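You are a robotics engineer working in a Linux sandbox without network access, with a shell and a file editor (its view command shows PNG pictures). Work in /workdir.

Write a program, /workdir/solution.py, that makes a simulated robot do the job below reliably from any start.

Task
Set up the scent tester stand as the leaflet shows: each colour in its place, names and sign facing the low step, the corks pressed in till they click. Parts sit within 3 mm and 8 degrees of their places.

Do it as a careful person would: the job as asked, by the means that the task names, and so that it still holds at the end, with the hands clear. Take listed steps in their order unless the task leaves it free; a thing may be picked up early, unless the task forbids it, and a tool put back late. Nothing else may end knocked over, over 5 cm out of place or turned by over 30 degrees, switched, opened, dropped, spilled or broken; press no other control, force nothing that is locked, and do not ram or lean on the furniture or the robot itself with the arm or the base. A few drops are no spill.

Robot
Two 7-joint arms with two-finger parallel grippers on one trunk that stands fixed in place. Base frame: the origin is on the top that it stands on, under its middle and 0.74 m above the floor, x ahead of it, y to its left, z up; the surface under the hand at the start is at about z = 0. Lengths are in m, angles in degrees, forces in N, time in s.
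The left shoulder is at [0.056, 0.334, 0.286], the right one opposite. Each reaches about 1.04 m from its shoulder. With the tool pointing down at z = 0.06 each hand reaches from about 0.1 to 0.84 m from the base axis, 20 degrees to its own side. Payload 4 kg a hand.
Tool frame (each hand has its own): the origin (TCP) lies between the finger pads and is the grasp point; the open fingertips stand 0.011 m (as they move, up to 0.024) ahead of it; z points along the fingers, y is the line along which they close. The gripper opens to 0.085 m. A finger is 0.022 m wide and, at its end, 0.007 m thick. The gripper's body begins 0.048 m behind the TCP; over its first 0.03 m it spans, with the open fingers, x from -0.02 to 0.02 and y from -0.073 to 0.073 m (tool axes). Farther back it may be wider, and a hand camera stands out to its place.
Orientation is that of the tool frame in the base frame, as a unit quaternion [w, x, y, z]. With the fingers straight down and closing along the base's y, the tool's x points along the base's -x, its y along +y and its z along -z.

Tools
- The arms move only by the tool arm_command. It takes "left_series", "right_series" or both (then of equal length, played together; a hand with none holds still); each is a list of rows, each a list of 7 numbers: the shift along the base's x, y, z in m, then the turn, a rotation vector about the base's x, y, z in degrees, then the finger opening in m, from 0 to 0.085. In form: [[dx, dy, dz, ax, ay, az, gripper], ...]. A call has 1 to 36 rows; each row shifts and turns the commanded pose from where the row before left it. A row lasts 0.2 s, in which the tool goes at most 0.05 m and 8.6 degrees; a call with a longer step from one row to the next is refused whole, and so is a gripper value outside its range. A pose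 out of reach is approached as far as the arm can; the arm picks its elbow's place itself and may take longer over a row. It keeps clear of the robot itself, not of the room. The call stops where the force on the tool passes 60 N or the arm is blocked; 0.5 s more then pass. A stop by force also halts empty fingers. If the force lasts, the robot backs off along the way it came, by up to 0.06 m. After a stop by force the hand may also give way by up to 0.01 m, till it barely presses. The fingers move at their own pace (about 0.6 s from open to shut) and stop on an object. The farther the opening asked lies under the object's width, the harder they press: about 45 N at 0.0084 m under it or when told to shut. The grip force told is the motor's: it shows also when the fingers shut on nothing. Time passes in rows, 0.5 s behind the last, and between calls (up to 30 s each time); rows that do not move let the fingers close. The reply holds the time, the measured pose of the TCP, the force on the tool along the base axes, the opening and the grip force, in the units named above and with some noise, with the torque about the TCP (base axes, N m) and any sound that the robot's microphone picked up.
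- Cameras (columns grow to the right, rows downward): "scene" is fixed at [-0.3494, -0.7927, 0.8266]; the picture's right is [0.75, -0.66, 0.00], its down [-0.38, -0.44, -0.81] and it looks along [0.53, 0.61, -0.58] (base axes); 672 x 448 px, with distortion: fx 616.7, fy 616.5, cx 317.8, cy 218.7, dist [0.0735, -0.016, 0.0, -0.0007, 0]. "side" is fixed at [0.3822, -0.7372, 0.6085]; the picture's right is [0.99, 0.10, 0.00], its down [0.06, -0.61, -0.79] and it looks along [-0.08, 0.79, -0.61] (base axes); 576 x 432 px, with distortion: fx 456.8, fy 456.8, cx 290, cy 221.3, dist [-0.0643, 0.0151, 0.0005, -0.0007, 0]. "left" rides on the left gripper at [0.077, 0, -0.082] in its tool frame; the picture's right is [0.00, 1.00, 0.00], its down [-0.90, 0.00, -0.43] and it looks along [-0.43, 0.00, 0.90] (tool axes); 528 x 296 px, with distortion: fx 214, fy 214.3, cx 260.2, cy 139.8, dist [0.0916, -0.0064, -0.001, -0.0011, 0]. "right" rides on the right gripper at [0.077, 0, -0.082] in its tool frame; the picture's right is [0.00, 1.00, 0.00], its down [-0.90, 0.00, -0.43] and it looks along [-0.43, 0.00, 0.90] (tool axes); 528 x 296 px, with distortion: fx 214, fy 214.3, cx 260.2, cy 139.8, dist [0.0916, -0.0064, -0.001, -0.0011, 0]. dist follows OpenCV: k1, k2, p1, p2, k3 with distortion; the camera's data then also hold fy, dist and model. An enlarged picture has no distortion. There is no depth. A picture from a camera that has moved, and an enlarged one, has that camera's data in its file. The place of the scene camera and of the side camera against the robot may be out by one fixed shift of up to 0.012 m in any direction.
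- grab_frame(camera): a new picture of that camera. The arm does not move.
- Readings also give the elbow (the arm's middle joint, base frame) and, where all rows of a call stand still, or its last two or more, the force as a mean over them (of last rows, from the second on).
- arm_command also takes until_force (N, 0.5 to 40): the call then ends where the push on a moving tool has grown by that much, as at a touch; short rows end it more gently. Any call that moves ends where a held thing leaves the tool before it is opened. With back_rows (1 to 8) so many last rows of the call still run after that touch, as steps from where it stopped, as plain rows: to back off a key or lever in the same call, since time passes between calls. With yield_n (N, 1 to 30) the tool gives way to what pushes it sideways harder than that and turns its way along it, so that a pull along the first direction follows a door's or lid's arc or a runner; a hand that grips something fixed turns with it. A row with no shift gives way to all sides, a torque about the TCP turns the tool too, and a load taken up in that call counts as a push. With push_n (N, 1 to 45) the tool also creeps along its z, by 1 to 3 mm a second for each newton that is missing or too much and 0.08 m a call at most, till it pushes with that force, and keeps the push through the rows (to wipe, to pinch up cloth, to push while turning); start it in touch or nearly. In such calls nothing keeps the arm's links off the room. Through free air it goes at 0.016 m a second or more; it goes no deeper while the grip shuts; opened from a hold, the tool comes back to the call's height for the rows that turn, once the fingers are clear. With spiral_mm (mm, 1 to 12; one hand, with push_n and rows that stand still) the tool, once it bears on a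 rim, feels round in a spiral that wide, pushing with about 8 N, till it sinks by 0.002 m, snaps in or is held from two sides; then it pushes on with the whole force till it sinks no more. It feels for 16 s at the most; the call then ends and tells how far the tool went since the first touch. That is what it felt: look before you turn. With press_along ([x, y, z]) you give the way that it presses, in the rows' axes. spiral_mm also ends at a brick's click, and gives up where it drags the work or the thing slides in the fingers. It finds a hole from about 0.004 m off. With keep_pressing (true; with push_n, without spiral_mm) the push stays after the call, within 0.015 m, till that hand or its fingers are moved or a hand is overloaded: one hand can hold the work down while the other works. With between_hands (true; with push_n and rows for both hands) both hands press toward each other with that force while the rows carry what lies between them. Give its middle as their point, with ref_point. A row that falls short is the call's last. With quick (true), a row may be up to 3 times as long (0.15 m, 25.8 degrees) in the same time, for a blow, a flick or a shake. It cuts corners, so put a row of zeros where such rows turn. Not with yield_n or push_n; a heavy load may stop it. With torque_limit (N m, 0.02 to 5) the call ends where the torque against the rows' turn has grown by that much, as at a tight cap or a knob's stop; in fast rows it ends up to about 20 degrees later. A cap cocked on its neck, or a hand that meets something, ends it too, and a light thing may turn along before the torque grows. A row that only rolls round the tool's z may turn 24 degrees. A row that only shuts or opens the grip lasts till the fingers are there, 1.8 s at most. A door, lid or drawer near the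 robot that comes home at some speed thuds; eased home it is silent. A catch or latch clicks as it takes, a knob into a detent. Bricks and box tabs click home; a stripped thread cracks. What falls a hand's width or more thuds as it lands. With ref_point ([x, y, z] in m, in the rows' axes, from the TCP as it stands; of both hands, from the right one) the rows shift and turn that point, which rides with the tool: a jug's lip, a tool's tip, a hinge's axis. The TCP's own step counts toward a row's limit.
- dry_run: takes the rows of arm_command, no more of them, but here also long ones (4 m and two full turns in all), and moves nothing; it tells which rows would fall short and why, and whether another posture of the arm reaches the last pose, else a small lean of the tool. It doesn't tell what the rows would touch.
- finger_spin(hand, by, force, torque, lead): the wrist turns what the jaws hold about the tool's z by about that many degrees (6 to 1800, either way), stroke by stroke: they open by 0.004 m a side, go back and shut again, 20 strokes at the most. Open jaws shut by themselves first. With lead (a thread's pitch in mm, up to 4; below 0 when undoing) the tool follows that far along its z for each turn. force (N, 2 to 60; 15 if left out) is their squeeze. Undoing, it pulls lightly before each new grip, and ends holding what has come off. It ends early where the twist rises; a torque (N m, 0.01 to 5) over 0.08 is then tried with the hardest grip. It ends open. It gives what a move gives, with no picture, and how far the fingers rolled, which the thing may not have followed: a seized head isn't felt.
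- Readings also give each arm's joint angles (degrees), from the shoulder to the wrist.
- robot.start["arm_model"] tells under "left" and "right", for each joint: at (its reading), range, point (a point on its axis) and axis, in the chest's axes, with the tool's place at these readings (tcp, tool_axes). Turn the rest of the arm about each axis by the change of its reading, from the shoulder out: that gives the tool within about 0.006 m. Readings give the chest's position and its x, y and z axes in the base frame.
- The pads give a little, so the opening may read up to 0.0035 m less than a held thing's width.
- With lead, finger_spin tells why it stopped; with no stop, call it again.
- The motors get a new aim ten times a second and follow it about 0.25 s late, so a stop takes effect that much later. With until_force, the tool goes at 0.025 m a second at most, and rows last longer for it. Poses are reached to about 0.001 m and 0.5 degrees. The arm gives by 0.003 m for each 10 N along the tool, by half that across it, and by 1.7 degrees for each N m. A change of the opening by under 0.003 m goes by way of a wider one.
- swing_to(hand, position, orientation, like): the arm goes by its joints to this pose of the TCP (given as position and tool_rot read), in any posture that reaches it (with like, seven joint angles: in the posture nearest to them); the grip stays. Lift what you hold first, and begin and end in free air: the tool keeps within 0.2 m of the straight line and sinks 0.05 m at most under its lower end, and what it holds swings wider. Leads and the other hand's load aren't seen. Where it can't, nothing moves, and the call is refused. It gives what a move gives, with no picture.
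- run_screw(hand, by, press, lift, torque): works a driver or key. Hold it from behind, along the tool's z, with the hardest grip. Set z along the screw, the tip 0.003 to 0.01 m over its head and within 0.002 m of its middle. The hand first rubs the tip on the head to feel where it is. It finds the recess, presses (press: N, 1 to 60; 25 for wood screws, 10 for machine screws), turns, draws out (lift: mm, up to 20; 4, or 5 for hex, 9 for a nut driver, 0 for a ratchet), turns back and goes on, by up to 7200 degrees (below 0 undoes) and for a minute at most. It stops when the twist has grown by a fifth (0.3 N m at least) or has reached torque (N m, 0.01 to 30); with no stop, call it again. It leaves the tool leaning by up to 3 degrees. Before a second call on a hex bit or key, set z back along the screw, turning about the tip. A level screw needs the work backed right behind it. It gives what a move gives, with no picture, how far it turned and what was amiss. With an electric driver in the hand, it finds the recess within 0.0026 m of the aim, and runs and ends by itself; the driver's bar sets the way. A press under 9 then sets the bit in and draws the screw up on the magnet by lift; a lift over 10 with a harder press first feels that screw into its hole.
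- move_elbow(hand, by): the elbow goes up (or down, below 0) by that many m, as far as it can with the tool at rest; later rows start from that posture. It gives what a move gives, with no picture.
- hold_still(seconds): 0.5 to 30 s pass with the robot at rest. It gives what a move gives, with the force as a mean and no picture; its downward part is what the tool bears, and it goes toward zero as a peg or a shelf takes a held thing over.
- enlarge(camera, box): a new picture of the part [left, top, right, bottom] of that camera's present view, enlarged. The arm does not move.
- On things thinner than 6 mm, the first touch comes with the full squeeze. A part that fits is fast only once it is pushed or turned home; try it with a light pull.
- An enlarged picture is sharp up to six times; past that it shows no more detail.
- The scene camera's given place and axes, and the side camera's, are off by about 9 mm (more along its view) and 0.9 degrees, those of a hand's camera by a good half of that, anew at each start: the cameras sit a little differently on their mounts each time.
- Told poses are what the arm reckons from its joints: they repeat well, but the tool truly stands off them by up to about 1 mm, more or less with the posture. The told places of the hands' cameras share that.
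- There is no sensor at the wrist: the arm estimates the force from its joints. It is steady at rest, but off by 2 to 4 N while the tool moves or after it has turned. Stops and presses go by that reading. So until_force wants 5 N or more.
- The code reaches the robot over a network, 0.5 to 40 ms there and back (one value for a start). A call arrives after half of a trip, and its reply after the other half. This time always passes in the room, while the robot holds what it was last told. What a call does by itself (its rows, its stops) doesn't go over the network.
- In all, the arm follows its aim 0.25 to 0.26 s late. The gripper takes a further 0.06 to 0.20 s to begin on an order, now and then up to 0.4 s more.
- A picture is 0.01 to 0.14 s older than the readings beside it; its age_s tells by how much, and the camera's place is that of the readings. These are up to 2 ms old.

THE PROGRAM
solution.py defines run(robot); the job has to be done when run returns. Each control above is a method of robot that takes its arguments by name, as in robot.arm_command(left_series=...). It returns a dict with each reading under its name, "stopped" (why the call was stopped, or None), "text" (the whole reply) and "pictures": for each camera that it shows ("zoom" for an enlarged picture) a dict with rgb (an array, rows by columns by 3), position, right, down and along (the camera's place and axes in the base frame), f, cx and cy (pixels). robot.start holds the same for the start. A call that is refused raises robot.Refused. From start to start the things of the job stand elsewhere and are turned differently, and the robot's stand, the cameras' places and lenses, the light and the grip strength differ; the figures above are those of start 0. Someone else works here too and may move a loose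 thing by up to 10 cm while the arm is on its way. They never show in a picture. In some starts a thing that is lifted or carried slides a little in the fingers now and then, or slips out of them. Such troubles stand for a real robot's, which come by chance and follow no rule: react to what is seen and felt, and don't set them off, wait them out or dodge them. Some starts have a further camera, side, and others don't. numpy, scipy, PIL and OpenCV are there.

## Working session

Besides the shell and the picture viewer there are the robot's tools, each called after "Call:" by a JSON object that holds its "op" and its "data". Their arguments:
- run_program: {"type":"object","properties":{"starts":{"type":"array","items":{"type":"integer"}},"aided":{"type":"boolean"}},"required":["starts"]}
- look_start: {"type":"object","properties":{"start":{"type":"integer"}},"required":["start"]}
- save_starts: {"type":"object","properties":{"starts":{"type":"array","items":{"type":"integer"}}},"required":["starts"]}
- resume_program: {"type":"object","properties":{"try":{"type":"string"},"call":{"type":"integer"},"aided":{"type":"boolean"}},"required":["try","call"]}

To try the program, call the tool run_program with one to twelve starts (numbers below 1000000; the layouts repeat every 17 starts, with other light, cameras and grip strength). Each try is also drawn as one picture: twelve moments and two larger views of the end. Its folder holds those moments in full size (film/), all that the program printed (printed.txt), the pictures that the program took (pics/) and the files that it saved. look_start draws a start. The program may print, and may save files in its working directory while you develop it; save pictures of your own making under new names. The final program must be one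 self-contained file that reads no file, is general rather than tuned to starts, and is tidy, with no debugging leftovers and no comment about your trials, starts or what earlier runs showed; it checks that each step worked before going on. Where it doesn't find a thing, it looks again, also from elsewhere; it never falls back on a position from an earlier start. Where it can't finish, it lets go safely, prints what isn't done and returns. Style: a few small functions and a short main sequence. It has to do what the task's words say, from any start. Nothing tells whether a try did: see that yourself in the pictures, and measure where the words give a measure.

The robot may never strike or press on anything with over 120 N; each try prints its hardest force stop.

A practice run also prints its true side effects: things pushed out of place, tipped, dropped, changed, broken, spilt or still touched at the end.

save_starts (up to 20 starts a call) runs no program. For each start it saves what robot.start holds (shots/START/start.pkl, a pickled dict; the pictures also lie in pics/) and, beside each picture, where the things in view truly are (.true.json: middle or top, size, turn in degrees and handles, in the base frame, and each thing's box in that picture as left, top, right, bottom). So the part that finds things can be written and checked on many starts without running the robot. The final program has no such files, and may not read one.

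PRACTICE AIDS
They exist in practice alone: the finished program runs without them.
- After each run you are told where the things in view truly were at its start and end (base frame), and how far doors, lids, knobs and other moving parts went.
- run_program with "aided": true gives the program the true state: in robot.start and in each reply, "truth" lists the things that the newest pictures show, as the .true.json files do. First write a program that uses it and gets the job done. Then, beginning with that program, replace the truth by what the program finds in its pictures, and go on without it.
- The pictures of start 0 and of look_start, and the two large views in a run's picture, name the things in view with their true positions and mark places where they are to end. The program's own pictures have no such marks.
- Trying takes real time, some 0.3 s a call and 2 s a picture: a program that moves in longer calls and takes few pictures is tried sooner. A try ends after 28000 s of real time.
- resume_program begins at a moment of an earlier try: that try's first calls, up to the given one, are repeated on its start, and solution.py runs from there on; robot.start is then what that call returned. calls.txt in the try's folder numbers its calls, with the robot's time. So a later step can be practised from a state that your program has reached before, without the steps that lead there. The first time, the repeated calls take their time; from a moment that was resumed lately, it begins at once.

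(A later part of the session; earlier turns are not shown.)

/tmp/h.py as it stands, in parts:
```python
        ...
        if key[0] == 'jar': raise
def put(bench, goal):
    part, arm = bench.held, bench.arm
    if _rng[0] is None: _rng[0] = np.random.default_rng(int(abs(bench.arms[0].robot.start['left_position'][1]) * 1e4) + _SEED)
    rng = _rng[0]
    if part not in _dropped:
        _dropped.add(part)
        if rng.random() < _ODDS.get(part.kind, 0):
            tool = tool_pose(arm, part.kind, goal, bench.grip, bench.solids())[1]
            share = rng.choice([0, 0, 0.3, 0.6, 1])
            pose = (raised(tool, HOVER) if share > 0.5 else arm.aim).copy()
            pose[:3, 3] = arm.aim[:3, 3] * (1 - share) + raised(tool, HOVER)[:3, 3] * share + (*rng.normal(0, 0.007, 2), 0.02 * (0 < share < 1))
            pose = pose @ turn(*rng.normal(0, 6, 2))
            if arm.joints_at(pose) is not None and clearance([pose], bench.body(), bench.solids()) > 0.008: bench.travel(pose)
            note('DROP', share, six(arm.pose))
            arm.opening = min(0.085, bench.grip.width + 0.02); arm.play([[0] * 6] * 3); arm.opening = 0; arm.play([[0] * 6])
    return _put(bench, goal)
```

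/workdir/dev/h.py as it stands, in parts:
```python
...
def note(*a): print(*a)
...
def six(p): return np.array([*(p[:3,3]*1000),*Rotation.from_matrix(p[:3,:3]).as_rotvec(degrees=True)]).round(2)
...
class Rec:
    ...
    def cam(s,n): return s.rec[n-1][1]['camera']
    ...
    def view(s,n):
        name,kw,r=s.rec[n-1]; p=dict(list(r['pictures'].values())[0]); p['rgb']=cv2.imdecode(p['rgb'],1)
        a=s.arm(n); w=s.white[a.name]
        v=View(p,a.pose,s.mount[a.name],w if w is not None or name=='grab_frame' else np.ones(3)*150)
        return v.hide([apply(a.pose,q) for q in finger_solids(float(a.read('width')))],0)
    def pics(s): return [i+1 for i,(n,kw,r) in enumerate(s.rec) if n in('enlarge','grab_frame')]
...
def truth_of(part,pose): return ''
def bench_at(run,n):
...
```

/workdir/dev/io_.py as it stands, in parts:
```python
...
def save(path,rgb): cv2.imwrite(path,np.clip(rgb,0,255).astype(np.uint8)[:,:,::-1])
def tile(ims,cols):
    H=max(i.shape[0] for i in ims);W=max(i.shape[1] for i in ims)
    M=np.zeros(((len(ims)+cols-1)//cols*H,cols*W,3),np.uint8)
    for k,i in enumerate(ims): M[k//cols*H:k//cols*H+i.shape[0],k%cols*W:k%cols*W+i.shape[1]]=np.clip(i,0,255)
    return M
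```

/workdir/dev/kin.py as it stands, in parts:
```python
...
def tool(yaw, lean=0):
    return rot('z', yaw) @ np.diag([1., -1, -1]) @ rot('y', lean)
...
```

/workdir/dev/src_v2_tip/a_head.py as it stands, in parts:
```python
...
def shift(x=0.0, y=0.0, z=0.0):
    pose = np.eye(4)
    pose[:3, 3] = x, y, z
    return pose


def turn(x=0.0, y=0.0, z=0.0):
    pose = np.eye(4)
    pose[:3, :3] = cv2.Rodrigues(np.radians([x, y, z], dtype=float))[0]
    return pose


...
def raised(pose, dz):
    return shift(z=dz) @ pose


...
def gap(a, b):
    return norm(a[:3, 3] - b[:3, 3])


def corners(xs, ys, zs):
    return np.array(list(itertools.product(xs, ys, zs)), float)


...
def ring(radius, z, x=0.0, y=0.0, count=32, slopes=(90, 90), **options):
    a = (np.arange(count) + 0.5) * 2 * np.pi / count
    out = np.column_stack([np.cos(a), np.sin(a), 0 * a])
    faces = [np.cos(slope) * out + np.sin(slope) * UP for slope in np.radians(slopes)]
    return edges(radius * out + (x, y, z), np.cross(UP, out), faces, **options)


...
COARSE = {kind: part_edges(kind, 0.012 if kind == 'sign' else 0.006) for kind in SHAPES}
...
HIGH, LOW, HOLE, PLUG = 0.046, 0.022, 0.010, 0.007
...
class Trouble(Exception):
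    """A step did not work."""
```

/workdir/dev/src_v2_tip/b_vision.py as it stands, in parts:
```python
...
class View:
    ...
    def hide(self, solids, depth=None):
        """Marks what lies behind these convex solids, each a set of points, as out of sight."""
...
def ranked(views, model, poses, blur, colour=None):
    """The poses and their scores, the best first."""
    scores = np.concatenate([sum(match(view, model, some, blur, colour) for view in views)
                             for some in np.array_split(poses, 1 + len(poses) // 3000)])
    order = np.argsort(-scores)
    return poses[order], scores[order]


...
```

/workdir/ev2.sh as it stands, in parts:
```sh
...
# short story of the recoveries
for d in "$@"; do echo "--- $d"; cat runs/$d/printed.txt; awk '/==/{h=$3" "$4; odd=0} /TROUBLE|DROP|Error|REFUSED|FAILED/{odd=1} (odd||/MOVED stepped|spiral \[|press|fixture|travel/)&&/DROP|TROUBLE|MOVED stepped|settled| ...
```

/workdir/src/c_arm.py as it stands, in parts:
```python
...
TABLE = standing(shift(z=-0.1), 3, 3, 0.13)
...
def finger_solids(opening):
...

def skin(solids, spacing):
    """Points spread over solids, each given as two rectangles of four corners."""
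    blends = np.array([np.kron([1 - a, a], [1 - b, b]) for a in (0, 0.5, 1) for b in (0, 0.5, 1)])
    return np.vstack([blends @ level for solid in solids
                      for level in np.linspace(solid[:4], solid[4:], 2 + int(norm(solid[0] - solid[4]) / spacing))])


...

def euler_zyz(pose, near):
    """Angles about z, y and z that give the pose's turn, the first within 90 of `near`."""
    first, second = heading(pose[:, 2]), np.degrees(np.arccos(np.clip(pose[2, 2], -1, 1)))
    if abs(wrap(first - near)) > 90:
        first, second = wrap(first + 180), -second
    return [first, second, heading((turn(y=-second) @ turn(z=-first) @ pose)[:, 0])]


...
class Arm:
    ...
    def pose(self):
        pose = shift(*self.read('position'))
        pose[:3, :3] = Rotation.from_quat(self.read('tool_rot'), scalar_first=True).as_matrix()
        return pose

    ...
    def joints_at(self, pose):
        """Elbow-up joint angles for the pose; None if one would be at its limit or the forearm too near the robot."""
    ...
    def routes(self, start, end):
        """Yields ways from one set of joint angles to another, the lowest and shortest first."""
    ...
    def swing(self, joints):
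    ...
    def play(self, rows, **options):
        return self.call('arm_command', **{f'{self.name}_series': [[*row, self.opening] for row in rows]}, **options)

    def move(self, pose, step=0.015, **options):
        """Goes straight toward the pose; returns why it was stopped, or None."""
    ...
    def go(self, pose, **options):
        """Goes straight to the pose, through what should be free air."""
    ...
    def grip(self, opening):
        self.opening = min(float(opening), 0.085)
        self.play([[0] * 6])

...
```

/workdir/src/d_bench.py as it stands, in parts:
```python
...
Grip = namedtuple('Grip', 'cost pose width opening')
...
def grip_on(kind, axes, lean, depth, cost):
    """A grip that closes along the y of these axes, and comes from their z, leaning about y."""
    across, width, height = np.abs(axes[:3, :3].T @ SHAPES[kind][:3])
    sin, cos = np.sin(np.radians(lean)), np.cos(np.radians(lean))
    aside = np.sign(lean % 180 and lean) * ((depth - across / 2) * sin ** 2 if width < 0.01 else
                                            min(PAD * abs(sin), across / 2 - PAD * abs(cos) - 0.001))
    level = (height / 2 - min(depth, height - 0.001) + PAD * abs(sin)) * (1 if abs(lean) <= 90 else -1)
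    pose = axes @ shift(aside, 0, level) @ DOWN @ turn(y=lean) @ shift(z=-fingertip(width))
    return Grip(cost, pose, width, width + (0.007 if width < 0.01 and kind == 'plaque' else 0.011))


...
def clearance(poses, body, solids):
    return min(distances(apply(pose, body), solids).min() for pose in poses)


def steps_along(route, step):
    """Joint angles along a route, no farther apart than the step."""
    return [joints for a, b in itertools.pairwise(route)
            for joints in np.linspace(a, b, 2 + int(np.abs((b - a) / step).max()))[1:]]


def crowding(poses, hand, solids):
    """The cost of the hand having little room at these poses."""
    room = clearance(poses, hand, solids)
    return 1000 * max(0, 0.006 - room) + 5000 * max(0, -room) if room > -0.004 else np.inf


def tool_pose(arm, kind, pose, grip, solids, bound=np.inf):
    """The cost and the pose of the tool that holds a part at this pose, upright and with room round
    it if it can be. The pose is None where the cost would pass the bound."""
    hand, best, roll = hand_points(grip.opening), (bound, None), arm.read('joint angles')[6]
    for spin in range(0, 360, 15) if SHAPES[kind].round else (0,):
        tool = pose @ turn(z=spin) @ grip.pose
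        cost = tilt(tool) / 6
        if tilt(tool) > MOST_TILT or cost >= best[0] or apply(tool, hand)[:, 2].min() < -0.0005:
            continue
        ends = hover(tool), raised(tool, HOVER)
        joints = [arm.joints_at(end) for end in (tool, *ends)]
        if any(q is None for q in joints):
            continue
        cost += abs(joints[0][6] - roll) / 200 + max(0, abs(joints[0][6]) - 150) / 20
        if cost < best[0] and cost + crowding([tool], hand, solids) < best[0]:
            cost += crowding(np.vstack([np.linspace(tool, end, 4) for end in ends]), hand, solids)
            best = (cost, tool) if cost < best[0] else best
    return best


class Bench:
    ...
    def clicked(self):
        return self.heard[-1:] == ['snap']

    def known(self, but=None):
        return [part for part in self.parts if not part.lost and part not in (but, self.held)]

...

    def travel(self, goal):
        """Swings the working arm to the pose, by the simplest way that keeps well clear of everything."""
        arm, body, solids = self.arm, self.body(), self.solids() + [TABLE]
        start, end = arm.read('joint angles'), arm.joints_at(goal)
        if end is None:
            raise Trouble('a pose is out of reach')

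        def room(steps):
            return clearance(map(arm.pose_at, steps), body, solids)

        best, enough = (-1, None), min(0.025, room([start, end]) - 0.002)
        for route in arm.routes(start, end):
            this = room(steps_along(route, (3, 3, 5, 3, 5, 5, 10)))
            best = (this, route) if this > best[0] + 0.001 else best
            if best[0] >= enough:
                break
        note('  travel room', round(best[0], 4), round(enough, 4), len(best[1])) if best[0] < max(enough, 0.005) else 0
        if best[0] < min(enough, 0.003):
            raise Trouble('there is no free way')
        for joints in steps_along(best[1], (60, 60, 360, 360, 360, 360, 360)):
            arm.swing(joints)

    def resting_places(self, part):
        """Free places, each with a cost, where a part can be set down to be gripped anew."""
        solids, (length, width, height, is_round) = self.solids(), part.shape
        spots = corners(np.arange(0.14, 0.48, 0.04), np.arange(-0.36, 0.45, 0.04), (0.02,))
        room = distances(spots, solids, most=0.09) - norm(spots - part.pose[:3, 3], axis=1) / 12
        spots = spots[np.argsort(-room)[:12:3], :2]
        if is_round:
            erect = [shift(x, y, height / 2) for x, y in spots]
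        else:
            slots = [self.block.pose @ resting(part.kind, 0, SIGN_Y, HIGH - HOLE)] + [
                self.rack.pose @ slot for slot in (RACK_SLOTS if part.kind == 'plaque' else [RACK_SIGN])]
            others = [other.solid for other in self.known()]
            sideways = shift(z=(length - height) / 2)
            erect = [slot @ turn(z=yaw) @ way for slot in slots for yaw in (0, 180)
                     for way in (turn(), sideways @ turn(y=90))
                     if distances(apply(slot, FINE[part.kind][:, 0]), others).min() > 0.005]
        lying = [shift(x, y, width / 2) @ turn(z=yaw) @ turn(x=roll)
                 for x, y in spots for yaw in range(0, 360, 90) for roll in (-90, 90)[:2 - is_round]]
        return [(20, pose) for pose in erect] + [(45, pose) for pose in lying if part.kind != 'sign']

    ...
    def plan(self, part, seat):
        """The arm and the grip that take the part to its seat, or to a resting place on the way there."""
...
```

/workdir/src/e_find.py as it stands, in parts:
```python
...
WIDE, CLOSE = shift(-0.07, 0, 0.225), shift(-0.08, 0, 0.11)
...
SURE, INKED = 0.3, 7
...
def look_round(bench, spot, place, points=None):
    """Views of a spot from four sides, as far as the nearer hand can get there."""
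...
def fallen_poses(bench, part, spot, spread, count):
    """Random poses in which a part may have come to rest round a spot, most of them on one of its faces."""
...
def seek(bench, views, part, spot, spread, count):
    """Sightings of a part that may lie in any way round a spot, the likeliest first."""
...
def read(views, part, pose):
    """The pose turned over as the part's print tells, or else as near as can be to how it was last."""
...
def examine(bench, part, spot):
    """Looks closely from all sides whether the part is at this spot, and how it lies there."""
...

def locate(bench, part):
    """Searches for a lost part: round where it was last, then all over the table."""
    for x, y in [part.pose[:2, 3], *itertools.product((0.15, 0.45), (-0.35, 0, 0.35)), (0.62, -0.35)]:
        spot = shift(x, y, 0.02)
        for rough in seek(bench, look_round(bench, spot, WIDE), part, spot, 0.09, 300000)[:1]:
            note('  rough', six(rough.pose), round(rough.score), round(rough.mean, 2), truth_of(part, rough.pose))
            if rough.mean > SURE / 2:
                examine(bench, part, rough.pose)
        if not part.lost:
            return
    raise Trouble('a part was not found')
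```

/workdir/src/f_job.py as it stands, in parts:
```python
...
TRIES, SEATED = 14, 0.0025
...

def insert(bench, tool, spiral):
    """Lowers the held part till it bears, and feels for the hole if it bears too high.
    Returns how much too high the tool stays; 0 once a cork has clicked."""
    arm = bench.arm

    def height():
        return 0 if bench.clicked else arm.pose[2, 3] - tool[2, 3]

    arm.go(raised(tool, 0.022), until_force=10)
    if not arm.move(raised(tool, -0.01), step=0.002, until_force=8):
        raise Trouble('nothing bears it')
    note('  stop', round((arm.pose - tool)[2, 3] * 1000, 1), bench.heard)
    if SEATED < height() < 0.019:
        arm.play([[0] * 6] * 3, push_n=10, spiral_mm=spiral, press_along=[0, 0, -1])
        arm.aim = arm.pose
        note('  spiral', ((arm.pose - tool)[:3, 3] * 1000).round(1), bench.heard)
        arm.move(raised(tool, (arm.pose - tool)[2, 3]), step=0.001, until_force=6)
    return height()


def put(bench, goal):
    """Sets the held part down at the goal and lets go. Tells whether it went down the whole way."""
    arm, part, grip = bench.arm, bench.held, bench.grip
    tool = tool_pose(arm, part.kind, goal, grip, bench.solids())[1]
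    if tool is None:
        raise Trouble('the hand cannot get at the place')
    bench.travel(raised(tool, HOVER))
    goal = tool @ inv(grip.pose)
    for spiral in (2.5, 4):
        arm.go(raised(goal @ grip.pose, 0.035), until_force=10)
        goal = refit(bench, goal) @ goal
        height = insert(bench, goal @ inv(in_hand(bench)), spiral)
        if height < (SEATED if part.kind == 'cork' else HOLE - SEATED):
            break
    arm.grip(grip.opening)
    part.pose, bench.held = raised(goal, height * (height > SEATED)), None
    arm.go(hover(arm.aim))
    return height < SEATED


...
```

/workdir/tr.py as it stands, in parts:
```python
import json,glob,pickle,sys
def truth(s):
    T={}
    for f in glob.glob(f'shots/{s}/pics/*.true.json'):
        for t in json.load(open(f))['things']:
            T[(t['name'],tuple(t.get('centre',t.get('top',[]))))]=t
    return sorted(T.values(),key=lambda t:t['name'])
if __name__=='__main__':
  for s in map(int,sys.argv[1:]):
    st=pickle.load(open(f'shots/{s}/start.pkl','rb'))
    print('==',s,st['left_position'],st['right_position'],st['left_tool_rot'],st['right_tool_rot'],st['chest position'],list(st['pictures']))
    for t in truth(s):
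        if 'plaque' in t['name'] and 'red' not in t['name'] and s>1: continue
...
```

```bash
cd /workdir && cat > dev/ed.py <<'EOF'
def edit(path, old, new):
    s = open(path).read()
    assert s.count(old) == 1, (path, old[:60], s.count(old))
    open(path, 'w').write(s.replace(old, new))
def cut(path, start, end, new=''):
    s = open(path).read()
    i = s.index(start); j = s.index(end, i)
    open(path, 'w').write(s[:i] + new + s[j:])
A,B,C,D,E,F=[f'/workdir/src/{n}.py' for n in ('a_head','b_vision','c_arm','d_bench','e_find','f_job')]
EOF
python3 - <<'EOF'
exec(open('/workdir/dev/ed.py').read())
cut(C, "def skin(solids", "def euler_zyz", '''def lattice(solid, spacing):
    """Points spread through a solid that is given by eight corners."""
    points = solid.reshape(2, 2, 2, 3)
    for axis in range(3):
        near, far = np.moveaxis(points, axis, 0)
        points = np.linspace(near, far, 2 + int(np.abs(far - near).max() / spacing), axis=axis)
    return points.reshape(-1, 3)


HAND_BODY = np.vstack(
    [lattice(corners(*box), 0.013) for box in (((-0.055, 0.1), (-0.02, 0.02), (-0.078, -0.117)),
                                               ((0.04, 0.083), (-0.047, 0.047), (-0.133, -0.175)))]
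    + [ring(0.04 if z > -0.13 else 0.048 if z > -0.25 else 0.06, z, count=20)[:, 0]
       for z in np.arange(-0.085, -0.38, -0.012)])


@functools.cache
def hand_points(*openings):
    """Points of the hand in the tool's frame, with the fingers at each of these openings."""
    return np.vstack([HAND_BODY] + [lattice(solid, spacing) for opening in openings
                                    for solid, spacing in zip(finger_solids(opening), (0.008, 0.007, 0.014) * 2)])


''')
edit(D, "return Grip(cost, pose, width, width + (0.007 if width < 0.01 and kind == 'plaque' else 0.011))",
        "return Grip(cost, pose, width, width + (0.011 if width > 0.01 else 0.024 if kind == 'sign' else 0.007))")
edit(D, "    return 1000 * max(0, 0.006 - room) + 5000 * max(0, -room) if room > -0.004 else np.inf",
        "    return 1000 * max(0, 0.006 - room) + 20000 * max(0, -room) if room > -0.0015 else np.inf")
edit(D, "hand, best, roll = hand_points(grip.opening), (bound, None)", "hand, best, roll = hand_points(grip.width, grip.opening), (bound, None)")
cut(D, "    def travel(self, goal):", "    def resting_places", '''    def travel(self, goal):
        """Swings the working arm to the pose, by the simplest way that keeps well clear of everything."""
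        arm, body, solids = self.arm, self.body(), self.solids() + [TABLE]
        start, end = arm.read('joint angles'), arm.joints_at(goal)
        if end is None:
            raise Trouble('a pose is out of reach')
        ends = [(pose, clearance([pose], body, solids) - 0.002) for pose in map(arm.pose_at, (start, end))]

        def margin(pose):
            """The room at a pose, less what is wanted there: that is less near the ends of the way."""
            room, wanted = clearance([pose], body, solids), min(room + gap(pose, at) / 5 for at, room in ends)
            return room - min(wanted, 0.025) if room > min(wanted, 0.003) else -np.inf

        best = -np.inf, None
        for route in arm.routes(start, end):
            margins = map(margin, map(arm.pose_at, steps_along(route, (3, 3, 5, 3, 5, 5, 10))))
            this = least_above(margins, best[0] + 0.001)
            best = best if this is None else (this, route)
            if best[0] >= 0:
                break
        note('  travel margin', round(best[0], 4), [round(e[1], 4) for e in ends], best[1] and len(best[1])) if best[0] < -0.003 or min(e[1] for e in ends) < 0 else 0
        if best[1] is None:
            raise Trouble('there is no free way')
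        for joints in steps_along(best[1], (60, 60, 360, 360, 70, 70, 360)):
            arm.swing(joints)

''')
edit(D, "def crowding(poses", '''def least_above(values, bound):
    """The least of the values; None, and at once, if one is not above the bound."""
    least = np.inf
    for value in values:
        if value <= bound:
            return None
        least = min(least, value)
    return least


def crowding(poses''')
# spiral only on the rim
cut(F, "def insert(bench", "def put(bench", '''def insert(bench, tool, spiral):
    """Lowers the held part till it bears, and feels for the hole if it bears on the rim.
    Returns how much too high the tool stays; 0 once a cork has clicked."""
    arm = bench.arm

    def height():
        return 0 if bench.clicked else arm.pose[2, 3] - tool[2, 3]

    arm.go(raised(tool, 0.022), until_force=10)
    if not arm.move(raised(tool, -0.01), step=0.002, until_force=8):
        raise Trouble('nothing bears it')
    note('  stop', round((arm.pose - tool)[2, 3] * 1000, 1), bench.heard)
    if on_rim(bench.held, height()) and height() < 0.019:
        arm.play([[0] * 6] * 3, push_n=10, spiral_mm=spiral, press_along=[0, 0, -1])
        arm.aim = arm.pose
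        note('  spiral', ((arm.pose - tool)[:3, 3] * 1000).round(1), bench.heard)
        arm.move(raised(tool, (arm.pose - tool)[2, 3]), step=0.001, until_force=6)
    return height()


''')
edit(F, "def insert(bench", '''def on_rim(part, height):
    return height > (SEATED if part.kind == 'cork' else 0.6 * HOLE)


def insert(bench''')
edit(F, "        if height < (SEATED if part.kind == 'cork' else HOLE - SEATED):\n", "        if not on_rim(part, height):\n")
cut(E, "def locate(bench", "    raise Trouble('a part was not found')", '''def locate(bench, part):
    """Searches for a lost part: round where it was last, then all over the table."""
    tried = []
    for x, y in [part.pose[:2, 3], *itertools.product((0.15, 0.45), (-0.35, 0, 0.35)), (0.62, -0.35)]:
        spot = shift(x, y, 0.02)
        sightings = seek(bench, look_round(bench, spot, WIDE), part, spot, 0.09, 300000)
        for rough in sightings:
            if rough.mean > SURE / 2 and rough.score > sightings[0].score / 2 and all(gap(rough.pose, old) > 0.015 for old in tried):
                note('  rough', six(rough.pose), round(rough.score), round(rough.mean, 2), truth_of(part, rough.pose))
                examine(bench, part, rough.pose)
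                if not part.lost:
                    return
                tried.append(rough.pose)
''')
EOF
cat > /tmp/t.py <<'EOF'
exec(open('/workdir/dev/h.py').read())
print(len(HAND_BODY), len(hand_points(0.04)), len(hand_points(0.04,0.05)))
st=[int(l.split()[0]) for l in open('/workdir/runs/022_start25/states.txt')]; print(st[-14:])
n=[k for k in st if k>1314][0]
b=bench_at('022_start25',n); R=b.R
views=[R.view(k).hide(map(hull,[p.solid for p in b.known()])) for k in R.pics() if n<k<=1337]
part=b.part; spot=shift(*part.pose[:2,3],0.02); print(six(part.pose),len(views))
for k in range(2):
  t=time.time(); S=seek(b,views,part,spot,0.09,300000); print(time.time()-t)
  for s in S[:10]: print(six(s.pose),round(s.score),round(s.mean,2))
save('dev/t.png',tile([v.rgb.astype(np.uint8) for v in views],2))
EOF
python3 /tmp/t.py
```

```text
1050 1532 2014
[1231, 1231, 1268, 1301, 1301, 1318, 1457, 1500, 1539, 1573, 1610, 1648, 1682, 1685]
[170.09 314.18  83.99  -3.33   3.62 -14.09] 4
30.440854787826538
[156.76 260.55  20.66  59.27 -74.11  64.31] 260 0.4
[157.01 260.75  21.99  61.6  -73.86  61.6 ] 241 0.4
[157.64 263.59  21.99 -77.1  -63.88 -77.1 ] 241 0.36
[157.33 263.16  21.13 -79.34 -66.4  -74.5 ] 213 0.33
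[161.61 262.21  35.35  -0.7  -67.9  -19.29] 203 0.3
[ 156.2   256.59   33.32  -15.73  -35.17 -152.36] 202 0.27
[ 156.09  255.19   29.62   45.37 -155.32   35.09] 189 0.38
[164.21 261.65  33.6  146.84 -29.15  99.76] 157 0.32
[202.01 163.2   59.77 -66.62 -70.95 -66.62] 156 0.3
[ 201.09  163.07   60.08    2.17 -124.83 -128.42] 131 0.29
31.96423029899597
[156.76 260.55  20.65  73.26  67.18 -81.4 ] 260 0.41
[157.01 260.75  21.99  61.61 -73.86  61.61] 241 0.4
[157.64 263.6   21.99 -77.11 -63.87 -77.11] 241 0.36
[161.61 262.21  35.33 -30.36 -61.15  26.27] 206 0.31
[156.24 256.58  33.34 -11.5   30.91 112.26] 202 0.27
[156.08 255.22  29.72  79.96 148.41 -40.65] 189 0.38
[164.21 261.63  33.6  125.73  33.48  77.73] 159 0.33
[ 176.46  258.21   36.77 -143.32   31.68 -103.39] 102 0.21
[174.05 259.19  41.1  121.43 -11.83 121.43] 98 0.14
[164.52 260.95  38.71 120.08 -14.28 120.08] 98 0.15
```

```bash
cd /workdir && cat > /tmp/t.py <<'EOF'
exec(open('/workdir/dev/h.py').read())
n=1318
b=bench_at('022_start25',n); R=b.R
print([(k,R.rec[k-1][0],R.cam(k)) for k in R.pics() if n<k<=1337])
views=[R.view(k).hide(map(hull,[p.solid for p in b.known()])) for k in R.pics() if n<k<=1337]
part=b.part; spot=shift(*part.pose[:2,3],0.02)
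for k in range(4):
  poses,sc=ranked(views, COARSE['shaker'], fallen_poses(b, part, spot, 0.09, 300000), 0.003, None); poses,sc=poses[:600],sc[:600]
  for j in range(6):
        alike = (norm(poses[:, :3, 3] - poses[0, :3, 3], axis=1) < 0.015) & (np.abs(poses[:, :3, 2] @ poses[0, :3, 2]) > 0.8)
        print(six(poses[0])[:3].round(),round(sc[0]),alike.sum(),end=' | ')
        poses,sc=poses[~alike],sc[~alike]
  print()
EOF
python3 /tmp/t.py; sed -n '/#1314 /,/#1338 /p' runs/022_start25/full.txt | sed 's/  */ /g' | cut -c1-130
```

```text
[(1326, 'grab_frame', 'left'), (1330, 'grab_frame', 'left'), (1333, 'grab_frame', 'left'), (1337, 'grab_frame', 'left')]
[158. 258.  30.] 80 112 | [160. 258.  33.] 70 24 | [192. 163.  65.] 62 11 | [164. 268.  26.] 60 48 | [161. 271.  22.] 60 50 | [162. 263.  24.] 60 181 | 
[160. 263.  24.] 92 152 | [158. 255.  32.] 75 175 | [163. 266.  27.] 67 16 | [167. 259.  33.] 66 11 | [326. 361.  25.] 62 7 | [324. 294.  18.] 61 3 | 
[161. 264.  22.] 66 154 | [162. 257.  31.] 66 182 | [242. 168.  70.] 62 2 | [157. 257.  33.] 61 13 | [325. 351.  18.] 57 2 | [316. 347.  32.] 57 16 | 
[161. 260.  28.] 84 186 | [162. 263.  22.] 68 156 | [177. 256.  32.] 67 4 | [160. 263.  22.] 59 46 | [183. 162.  57.] 58 5 | [313. 354.  26.] 55 14 | 
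 #1314 swing_t r t=3155.8 p=[0.1738, 0.3148, 0.1057] F=[0.7, 1.2, -0.8] w=0.0437 g=21.3 
DROP 0.0 [173.8 314.8 105.7 175.13 -22.27 -24.05]
 MOVED steel shaker [0.17, 0.314, 0.084] -126.0 5 -> [0.157, 0.261, 0.022] 173.0 89
 #1315 arm_com r t=3157.4 p=[0.1738, 0.3147, 0.1056] F=[-0.2, 1.9, 0.6] w=0.0648 g=0.1 
 #1316 arm_com r t=3158.7 p=[0.1738, 0.3147, 0.1055] F=[0.5, 1.3, 0.8] w=0.0 g=16.9 
TROUBLE the fingers are empty ([0.157, 0.261, 0.022], 173.0, 89)
 #1317 arm_com r t=3159.8 p=[0.1738, 0.3147, 0.1055] F=[0.7, 1.2, 1.2] w=0.0552 g=0.0 
 #1318 arm_com r {'until_force': 15} t=3162.2 p=[0.1864, 0.315, 0.1506] F=[0.6, 1.9, -1.3] w=0.0552 g=0.1 
 #1319 swing_t r t=3164.9 p=[0.4253, 0.0158, 0.2969] F=[0.0, 1.3, 1.1] w=0.0552 g=0.0 
 #1320 swing_t r t=3167.7 p=[0.3496, -0.3002, 0.3403] F=[-2.2, -0.3, -1.3] w=0.0552 g=0.1 
 #1321 swing_t r t=3170.3 p=[0.4106, -0.3304, 0.7153] F=[-1.5, 1.4, -0.8] w=0.0552 g=0.1 
 #1322 swing_t l t=3172.9 p=[0.3495, 0.2998, 0.3403] F=[1.0, 1.3, 2.4] w=0.0852 g=0.0 
 #1323 arm_com l t=3173.6 p=[0.3497, 0.2999, 0.3408] F=[1.1, 1.2, 2.5] w=0.0852 g=0.1 
 #1324 swing_t l t=3180.9 p=[0.2086, 0.2831, 0.2835] F=[1.2, 1.3, 4.3] w=0.0852 g=0.0 
 #1326 grab_fr l 
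 #1327 swing_t l t=3185.2 p=[0.2998, 0.0997, 0.3031] F=[1.0, 1.6, 3.8] w=0.0852 g=0.0 
 #1328 swing_t l t=3188.4 p=[0.2121, 0.2578, 0.2451] F=[0.4, 3.2, 2.1] w=0.0852 g=0.1 
 #1330 grab_fr l 
 #1331 swing_t l t=3192.9 p=[0.2258, 0.3559, 0.2448] F=[0.2, 1.1, 2.9] w=0.0852 g=0.0 
 #1333 grab_fr l 
 #1334 swing_t l t=3197.2 p=[0.2999, 0.0995, 0.303] F=[1.0, 1.0, 2.2] w=0.0852 g=0.0 
 #1335 swing_t l t=3200.2 p=[0.2169, 0.3422, 0.283] F=[1.9, 0.6, 4.0] w=0.0852 g=0.1 
 #1337 grab_fr l 
 rough [ 378.1 364.68 31.81 11.81 -115.13 5.78] 167 0.33 | T [221.1 103.7 9.8] tilt 116/89
 #1338 arm_com l t=3232.0 p=[0.2171, 0.3421, 0.283] F=[1.1, 0.6, 3.0] w=0.0852 g=0.1 
```

View /workdir/dev/t.png

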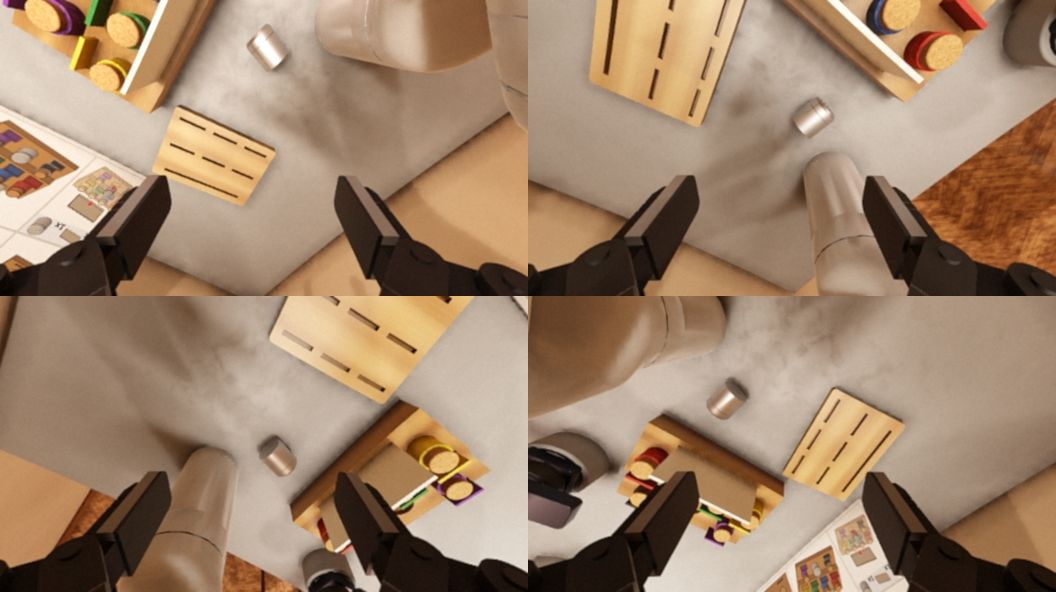

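```bash
cd /workdir && cat > /tmp/t.py <<'EOF'
exec(open('/workdir/dev/h.py').read())
def go(run,n,pose):
    b=bench_at(run,n); p=b.part; p.lost=False
    p.pose=shift(*np.array(pose[:3])/1000)@turn(*pose[3:]); print('==',run,n,p.kind,p.colour)
    for k in range(4):
        t=time.time()
        try: pl=b.plan(p,b.seat)
        except Trouble as e: print(e); break
        print('   t',round(time.time()-t,1)); p.pose=pl.goal; b.arm=pl.arm
        if pl.goal is b.seat: break
def after(run,n): return [int(l.split()[0]) for l in open(f'/workdir/runs/{run}/states.txt') if int(l.split()[0])>=n][0]
go('022_start25',1318,[156.9,260.3,21.9,-11.8,-121.4,121.43])
go('022_start27',after('022_start27',90),[392.44,304.31,18.82,-73.81,61.7,-61.7])
go('022_start24',after('022_start24',526),[423.8,-11.7,16,-2.5,-126.0,126.09])
go('022_start24',after('022_start24',727),[129.9,36.8,9.5,119.6,134.4,0])
go('022_start25',after('022_start25',883),[239.5,53.5,38.7,-52.2,-90.9,90.91])
go('022_start25',after('022_start25',282),[205.4,307.8,2.5,-66.2,73.8,-73.84])
EOF
(python3 /tmp/t.py > /tmp/o1 2>&1 &) ; time python3 dev/plan_test.py $(ls runs | grep -E "^(009|011|012)" | sed -n '1,9p;11p;14p;15p') > /tmp/o2 2>&1; cat /tmp/o1 | cut -c1-200;  sed 's/grip \[[^]]*\]//; s/  */ /g' /tmp/o2 | cut -c1-130
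```

```text
== 022_start25 1318 shaker None
  plan right 75.3 grip [  10.91    0.     -2.    127.28   -0.   -127.28] w 0.044 tilt 15 goal [ 220.    360.     22.     -0.   -127.28  127.28]
   t 29.1
  plan right 26.8 grip [  7.71   0.    21.27 166.3   -0.   -68.88] w 0.044 tilt 45 goal seat
   t 4.5
== 022_start27 94 plaque blue
  plan right 103.8 grip [ -0.   -20.41   0.   -69.28 -69.28 -69.28] w 0.044 tilt 0 goal [ 180.    200.      2.5    -0.   -127.28  127.28]
   t 14.9
  plan right 31.1 grip [   0.    -21.77   12.27 -100.84  100.84   41.77] w 0.044 tilt 45 goal seat
   t 3.7
== 022_start24 530 cork tan
  plan left 23.2 grip [ 10.41   0.    21.38 159.66  -0.   -83.11] w 0.032 tilt 35 goal seat
   t 3.3
== 022_start24 731 cork tan
  plan left 141.1 grip [ -7.38  -0.   -16.91  54.13   0.   171.67] w 0.032 tilt 35 goal [ 180.   -160.     16.    -69.28  -69.28   69.28]
   t 102.8
  plan left 68.2 grip [  12.32    0.      2.5   127.28   -0.   -127.28] w 0.032 tilt 0 goal [ 260. -280.   16.  -90.   -0.   -0.]
   t 35.2
  plan left 22.7 grip [ 10.41   0.    21.38 159.66  -0.   -83.11] w 0.032 tilt 35 goal seat
   t 2.5
== 022_start25 887 cork tan
  plan left 0 grip [  0.     0.    40.06 180.     0.     0.  ] w 0 tilt 0 goal [239.5  -36.5   38.7  -52.2  -90.9   90.91]
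   t 74.2
  plan left 23.5 grip [ 10.41   0.    21.38 159.66  -0.   -83.11] w 0.032 tilt 35 goal seat
   t 7.3
== 022_start25 286 plaque black
  plan right 133.5 grip [ -0.   -20.41   0.   -69.28 -69.28 -69.28] w 0.044 tilt 0 goal [180.  240.    2.5 -90.   -0.   -0. ]
   t 9.4
  plan right 147.4 grip [  18.13  -22.63   -0.     41.77 -100.84 -100.84] w 0.034 tilt 45 goal [260.   440.     2.5  -69.28  69.28 -69.28]
   t 19.3
  plan left 51.0 grip [  -0.    -21.77   19.77 -100.84 -100.84  -41.77] w 0.044 tilt 45 goal [211.08 159.23  53.     0.     0.     0.93]
   t 6.0
  plan right 3.0 grip [  0.     0.    23.09 180.     0.     0.  ] w 0.005 tilt 0 goal seat
   t 0.2
===== 009_start1
('plaque', 'blue') [358.7 333.1] plan left 8.5 w 0.005 tilt 0 goal seat 0.2
('plaque', 'yellow') [347.85 274.09] plan left 6.4 w 0.005 tilt 0 goal seat 0.3
('plaque', 'black') [304.61 343.04] plan left 6.9 w 0.005 tilt 12 goal seat 0.3
('plaque', 'purple') [369.55 392.11] plan left 6.4 w 0.005 tilt 0 goal seat 0.2
('cork', 'red') [498. 68.] plan right 3.0 w 0.032 tilt 0 goal seat 3.7
('cork', 'blue') [ 318. -152.] plan right 3.1 w 0.032 tilt 0 goal seat 3.9
('cork', 'green') [ 282. -212.] plan left 5.0 w 0.032 tilt 0 goal seat 3.1
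('cork', 'black') [ 494. -272.] plan right 5.0 w 0.032 tilt 0 goal seat 3.2
('cork', 'purple') [ 256. -344.] plan left 5.0 w 0.032 tilt 0 goal seat 1.9
switches 5
===== 009_start11
('plaque', 'blue') [366.12 227.49] plan right 6.6 w 0.005 tilt 0 goal seat 0.3
('plaque', 'yellow') [375.23 168.19] plan right 6.6 w 0.005 tilt 0 goal seat 0.3
('plaque', 'purple') [357.01 286.8 ] plan right 6.8 w 0.005 tilt 0 goal seat 0.2
('jar', 'black') [ 86. -452.] plan right 16.1 w 0.038 tilt 35 goal seat 0.7
('cork', 'red') [ 152. -208.] plan left 5.0 w 0.032 tilt 0 goal seat 1.2
('cork', 'green') [ 428. -306.] plan right 5.0 w 0.032 tilt 0 goal seat 3.3
switches 4
===== 009_start13
('plaque', 'blue') [383.84 344.41] plan left 9.8 w 0.005 tilt 0 goal seat 0.3
('plaque', 'yellow') [384.24 284.41] plan left 7.8 w 0.005 tilt 0 goal seat 0.3
('plaque', 'purple') [383.44 404.41] plan left 7.7 w 0.005 tilt 0 goal seat 0.3
('cork', 'yellow') [ 138. -312.] plan left 13.0 w 0.032 tilt 22 goal seat 1.5
('cork', 'black') [ 606. -242.] plan right 5.2 w 0.032 tilt 0 goal seat 0.9
switches 4
===== 009_start2
('plaque', 'blue') [321.33 353.42] plan left 9.6 w 0.005 tilt 0 goal seat 0.3
('plaque', 'green') [258.87 405.62] plan right 8.5 w 0.005 tilt 12 goal seat 0.3
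('plaque', 'yellow') [329.26 293.95] plan right 6.6 w 0.005 tilt 0 goal seat 0.3
('plaque', 'purple') [313.39 412.9 ] plan left 9.7 w 0.005 tilt 0 goal seat 0.3
('jar', 'blue') [ 70. 214.] plan right 6.7 w 0.038 tilt 12 goal seat 1.4
('cork', 'red') [100. 22.] plan right 14.9 w 0.032 tilt 12 goal seat 6.5
('cork', 'blue') [ 358. -106.] plan right 3.0 w 0.032 tilt 0 goal seat 3.8
('cork', 'yellow') [ 242. -248.] plan left 5.0 w 0.032 tilt 0 goal seat 1.7
('cork', 'black') [ 64. -226.] plan left 7.4 w 0.032 tilt 12 goal seat 1.3
('cork', 'purple') [ 158. -292.] plan left 7.1 w 0.032 tilt 12 goal seat 1.6
('shaker', None) [60. 84.] plan right 5.0 w 0.044 tilt 0 goal seat 1.7
switches 8
===== 009_start3
('plaque', 'blue') [350.56 266.73] plan right 6.7 w 0.005 tilt 0 goal seat 0.3
('plaque', 'yellow') [340.02 207.66] plan right 6.7 w 0.005 tilt 0 goal seat 0.3
('plaque', 'purple') [361.09 325.8 ] plan left 9.6 w 0.005 tilt 0 goal seat 0.3
('jar', 'black') [ 664. -356.] plan right 6.6 w 0.038 tilt 12 goal seat 0.6
('cork', 'red') [ 390. -100.] plan right 3.2 w 0.032 tilt 0 goal seat 3.2
('cork', 'blue') [ 280. -158.] plan right 3.0 w 0.032 tilt 0 goal seat 3.4
('cork', 'black') [ 282. -354.] plan right 7.5 w 0.032 tilt 12 goal seat 2.7
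switches 4
===== 009_start6
('plaque', 'blue') [250.28 292.98] plan right 7.2 w 0.005 tilt 0 goal seat 0.2
('plaque', 'yellow') [258.92 233.61] plan right 7.1 w 0.005 tilt 0 goal seat 0.3
('plaque', 'purple') [241.64 352.35] plan right 35.0 w 0.005 tilt 0 goal [293.87 23.76 53. -0. -0. -91.33] 16.3
('plaque', 'purple') [293.87 23.76] plan left 7.9 w 0.005 tilt 12 goal seat 1.3
('jar', 'yellow') [ 152. -330.] plan left 8.3 w 0.038 tilt 22 goal seat 1.2
('jar', 'black') [ 10. -246.] plan left 7.4 w 0.038 tilt 12 goal seat 0.7
('cork', 'red') [366. 102.] plan right 3.1 w 0.032 tilt 0 goal seat 4.8
('cork', 'blue') [354. -28.] plan right 3.0 w 0.032 tilt 0 goal seat 5.0
('cork', 'green') [ 318. -146.] plan right 3.0 w 0.032 tilt 0 goal seat 4.3
('cork', 'yellow') [ 64. -144.] plan left 5.1 w 0.032 tilt 0 goal seat 2.0
('cork', 'purple') [ 222. -384.] plan left 7.1 w 0.032 tilt 12 goal seat 2.8
('shaker', None) [ 64. 228.] plan right 7.9 w 0.044 tilt 12 goal seat 1.7
switches 4
===== 009_start8
('plaque', 'blue') [373.07 299.13] plan right 6.7 w 0.005 tilt 0 goal seat 0.3
('plaque', 'green') [308.81 349.08] plan left 5.4 w 0.005 tilt 0 goal seat 0.2
('plaque', 'yellow') [383.11 239.97] plan left 7.5 w 0.005 tilt 0 goal seat 0.3
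('plaque', 'purple') [363.03 358.28] plan left 7.4 w 0.005 tilt 0 goal seat 0.3
('jar', 'black') [ 258. -278.] plan left 5.9 w 0.038 tilt 0 goal seat 1.5
('cork', 'red') [394. 156.] plan right 5.0 w 0.032 tilt 0 goal seat 3.8
('cork', 'blue') [ 130. -172.] plan left 5.1 w 0.032 tilt 0 goal seat 1.1
('cork', 'black') [ 424. -316.] plan right 5.0 w 0.032 tilt 0 goal seat 1.8
('shaker', None) [158. 312.] plan right 7.6 w 0.044 tilt 12 goal seat 1.3
switches 8
===== 009_start9
('plaque', 'blue') [394.81 328.88] plan left 8.2 w 0.005 tilt 0 goal seat 0.2
('plaque', 'yellow') [425.65 277.41] plan left 6.1 w 0.005 tilt 0 goal seat 0.3
('plaque', 'purple') [363.97 380.35] plan left 6.3 w 0.005 tilt 0 goal seat 0.2
('cork', 'red') [ 426. -142.] plan right 3.0 w 0.032 tilt 0 goal seat 3.6
('cork', 'blue') [ 488. -168.] plan right 3.0 w 0.032 tilt 0 goal seat 3.5
('cork', 'green') [ 250. -186.] plan left 5.0 w 0.032 tilt 0 goal seat 3.0
('cork', 'black') [ 146. -276.] plan left 7.2 w 0.032 tilt 12 goal seat 2.2
('cork', 'purple') [ 330. -432.] plan right 5.0 w 0.032 tilt 0 goal seat 1.9
switches 5
===== 011_start1
('plaque', 'blue') [358.59 332.66] plan left 8.5 w 0.005 tilt 0 goal seat 0.2
('plaque', 'yellow') [347.68 273.66] plan left 6.4 w 0.005 tilt 0 goal seat 0.3
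('plaque', 'black') [304.51 342.67] plan left 6.9 w 0.005 tilt 12 goal seat 0.3
('plaque', 'purple') [369.51 391.66] plan left 6.4 w 0.005 tilt 0 goal seat 0.2
('cork', 'red') [498. 68.] plan right 3.0 w 0.032 tilt 0 goal seat 3.8
('cork', 'blue') [ 318. -150.] plan right 3.1 w 0.032 tilt 0 goal seat 4.1
('cork', 'green') [ 282. -210.] plan left 5.0 w 0.032 tilt 0 goal seat 3.3
('cork', 'black') [ 492. -272.] plan right 5.0 w 0.032 tilt 0 goal seat 3.3
('cork', 'purple') [ 256. -344.] plan left 5.0 w 0.032 tilt 0 goal seat 1.9
switches 5
===== 012_start10
('plaque', 'blue') [383.2 306.81] plan right 7.1 w 0.005 tilt 0 goal seat 0.4
('plaque', 'yellow') [382.25 246.82] plan left 6.4 w 0.005 tilt 0 goal seat 0.3
('plaque', 'purple') [384.16 366.81] plan left 6.5 w 0.005 tilt 0 goal seat 0.2
('cork', 'black') [208. 0.] plan left 3.1 w 0.032 tilt 0 goal seat 3.1
('cork', 'purple') [ 578. -280.] plan right 5.1 w 0.032 tilt 0 goal seat 2.6
switches 6
===== 012_start15
('plaque', 'red') [283.01 375.93] plan right 7.7 w 0.005 tilt 12 goal seat 0.3
('plaque', 'blue') [349.22 423.27] plan left 9.1 w 0.005 tilt 0 goal seat 0.2
('plaque', 'yellow') [336.83 364.57] plan left 11.2 w 0.005 tilt 12 goal seat 0.7
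('plaque', 'purple') [361.61 481.98] plan left 10.6 w 0.005 tilt 22 goal seat 0.5
('jar', 'purple') [ 254. -202.] plan right 6.8 w 0.038 tilt 12 goal seat 2.9
('cork', 'red') [370. -2.] plan right 3.0 w 0.032 tilt 0 goal seat 3.5
('cork', 'blue') [272. 8.] plan right 3.0 w 0.032 tilt 0 goal seat 3.7
('cork', 'green') [76. 78.] plan right 7.7 w 0.032 tilt 12 goal seat 2.5
('shaker', None) [184. 434.] plan right 6.9 w 0.044 tilt 12 goal seat 1.5
switches 4
===== 012_start2
('plaque', 'blue') [321.67 353.69] plan left 9.6 w 0.005 tilt 0 goal seat 0.3
('plaque', 'green') [259.24 405.91] plan right 8.5 w 0.005 tilt 12 goal seat 0.3
('plaque', 'yellow') [329.58 294.21] plan right 6.6 w 0.005 tilt 0 goal seat 0.3
('plaque', 'purple') [313.76 413.16] plan left 9.7 w 0.005 tilt 0 goal seat 0.3
('jar', 'blue') [ 72. 214.] plan right 6.7 w 0.038 tilt 12 goal seat 1.2
('cork', 'red') [100. 22.] plan right 14.9 w 0.032 tilt 12 goal seat 6.6
('cork', 'blue') [ 358. -106.] plan right 3.0 w 0.032 tilt 0 goal seat 3.8
('cork', 'yellow') [ 242. -246.] plan left 5.0 w 0.032 tilt 0 goal seat 1.7
('cork', 'black') [ 64. -224.] plan left 7.3 w 0.032 tilt 12 goal seat 1.3
('cork', 'purple') [ 158. -290.] plan left 7.1 w 0.032 tilt 12 goal seat 1.6
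('shaker', None) [60. 84.] plan right 5.0 w 0.044 tilt 0 goal seat 1.6
switches 8
real	5m16.868s
user	5m11.433s
sys	0m4.295s
```

```bash
cd /workdir && awk '/#265 |#264 /{p=1} p{print} /#296 /{exit}' runs/022_start27/full.txt | sed 's/; the commanded pose.*measured one//; s/  */ /g' | grep -v "enlarge" | cut -c1-190
```

```text
 close [355.7 62.53 53.85 -6.58 7.11 -91.3 ] 213 0.47 next [(180, 171), (176, 9), (154, 171), (111, 168), (106, 89)]
 inks [46.5, 2.2, 2.0, 15.2]
 settled [355.7 62.53 53.85 -6.58 7.11 -91.3 ] | T [-0.3 0.5 0.8] tilt 9/7 yaw -92/-91.0
 plan right 3.7 grip [ -0. -0. 23.09 0. 180. 0. ] w 0.005 tilt 9 goal seat
 #266 arm_com r t=714.5 p=[0.2786, 0.0515, 0.1633] F=[0.8, -0.2, 0.3] w=0.012 g=0.0 
 #267 swing_t r t=719.5 p=[0.3685, 0.0618, 0.1368] F=[0.8, -0.1, -1.4] w=0.012 g=0.1 
 refit block [12.24 0.69 1.16] 0.58
 confirm [-8.11 -0.41 0.01 -2.13 0.01 -0.77] 0.44 | T [-0.8 -3.5 0.9] tilt 11/7 yaw -91/-91.0
 plan right 2.9 grip [ -0. -0. 23.09 0. 180. 0. ] w 0.005 tilt 9 goal seat
 #272 arm_com r t=722.9 p=[0.3684, 0.0619, 0.1369] F=[0.9, 0.3, -1.4] w=0.012 g=0.0 
 #273 swing_t r t=723.8 p=[0.3684, 0.0502, 0.1366] F=[1.6, 0.8, 0.0] w=0.012 g=0.0 
 refit block [ 4.56 0.19 -0.03] 0.88
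 confirm [-8.46 -0.1 -0. -0.98 0.01 -0.15] 0.57 | T [-0.4 -7.7 0.9] tilt 10/7 yaw -91/-91.0
 #278 arm_com r {'until_force': 10} t=727.7 p=[0.3647, 0.0456, 0.1163] F=[1.1, 0.4, 0.5] w=0.012 g=0.0 
 #279 arm_com r {'until_force': 8} t=730.4 p=[0.3583, 0.0455, 0.0768] F=[0.4, -0.1, -0.2] w=0.012 g=0.0 
 #280 arm_com r t=731.4 p=[0.3592, 0.0456, 0.0768] F=[1.4, 1.1, -0.5] w=0.0053 g=42.1 
 #281 arm_com r t=733.9 p=[0.359, 0.0453, 0.137] F=[-1.6, -0.1, -1.7] w=0.0048 g=41.9 
 #282 swing_t r t=735.2 p=[0.3549, 0.0677, 0.1365] F=[-1.4, -1.0, -1.1] w=0.0048 g=42.2 
 #283 arm_com r {'until_force': 10} t=736.7 p=[0.3551, 0.0674, 0.1105] F=[-1.1, 0.9, 1.8] w=0.0048 g=42.2 
 refit block [ 0.22 -0.25 0.14] 0.92
 #286 arm_com r {'until_force': 10} t=739.2 p=[0.3558, 0.0674, 0.1086] F=[0.8, -0.5, -0.6] w=0.0048 g=42.4 STOP stopped in row 1 (right hand): the force on the tool changed by as much as was
TROUBLE the hand was stopped on its way ([0.356, 0.085, 0.086], -91.0, 3)
 #287 arm_com r {'until_force': 10} t=741.0 p=[0.3545, 0.0672, 0.1389] F=[-0.5, 0.2, -1.8] w=0.0048 g=41.6 
 #288 swing_t r t=742.2 p=[0.3591, 0.0459, 0.1369] F=[-0.9, -0.1, -0.9] w=0.0048 g=41.8 
 #289 arm_com r {'until_force': 10} t=743.7 p=[0.3587, 0.0454, 0.1115] F=[0.8, -0.6, 2.4] w=0.0048 g=41.8 
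 refit block [-0.26 -0.14 -0.03] 0.95
 #292 arm_com r {'until_force': 10} t=746.2 p=[0.3588, 0.0459, 0.098] F=[-0.3, 0.5, -0.6] w=0.0048 g=42.0 
 #293 arm_com r {'until_force': 8} t=749.6 p=[0.3596, 0.0458, 0.0763] F=[1.2, -0.2, 0.8] w=0.0048 g=41.6 STOP stopped in row 15 (right hand): the force on the tool changed by as much as was 
 stop -0.4 []
 #294 arm_com r t=750.6 p=[0.3595, 0.0458, 0.0762] F=[0.8, -0.8, -0.1] w=0.012 g=0.0 
 #295 arm_com r t=752.1 p=[0.3683, 0.045, 0.1367] F=[0.5, -0.2, -3.2] w=0.012 g=0.0 
 #296 arm_com r t=753.6 p=[0.3683, 0.0451, 0.1364] F=[0.7, 0.0, -2.4] w=0.0851 g=0.0 
```

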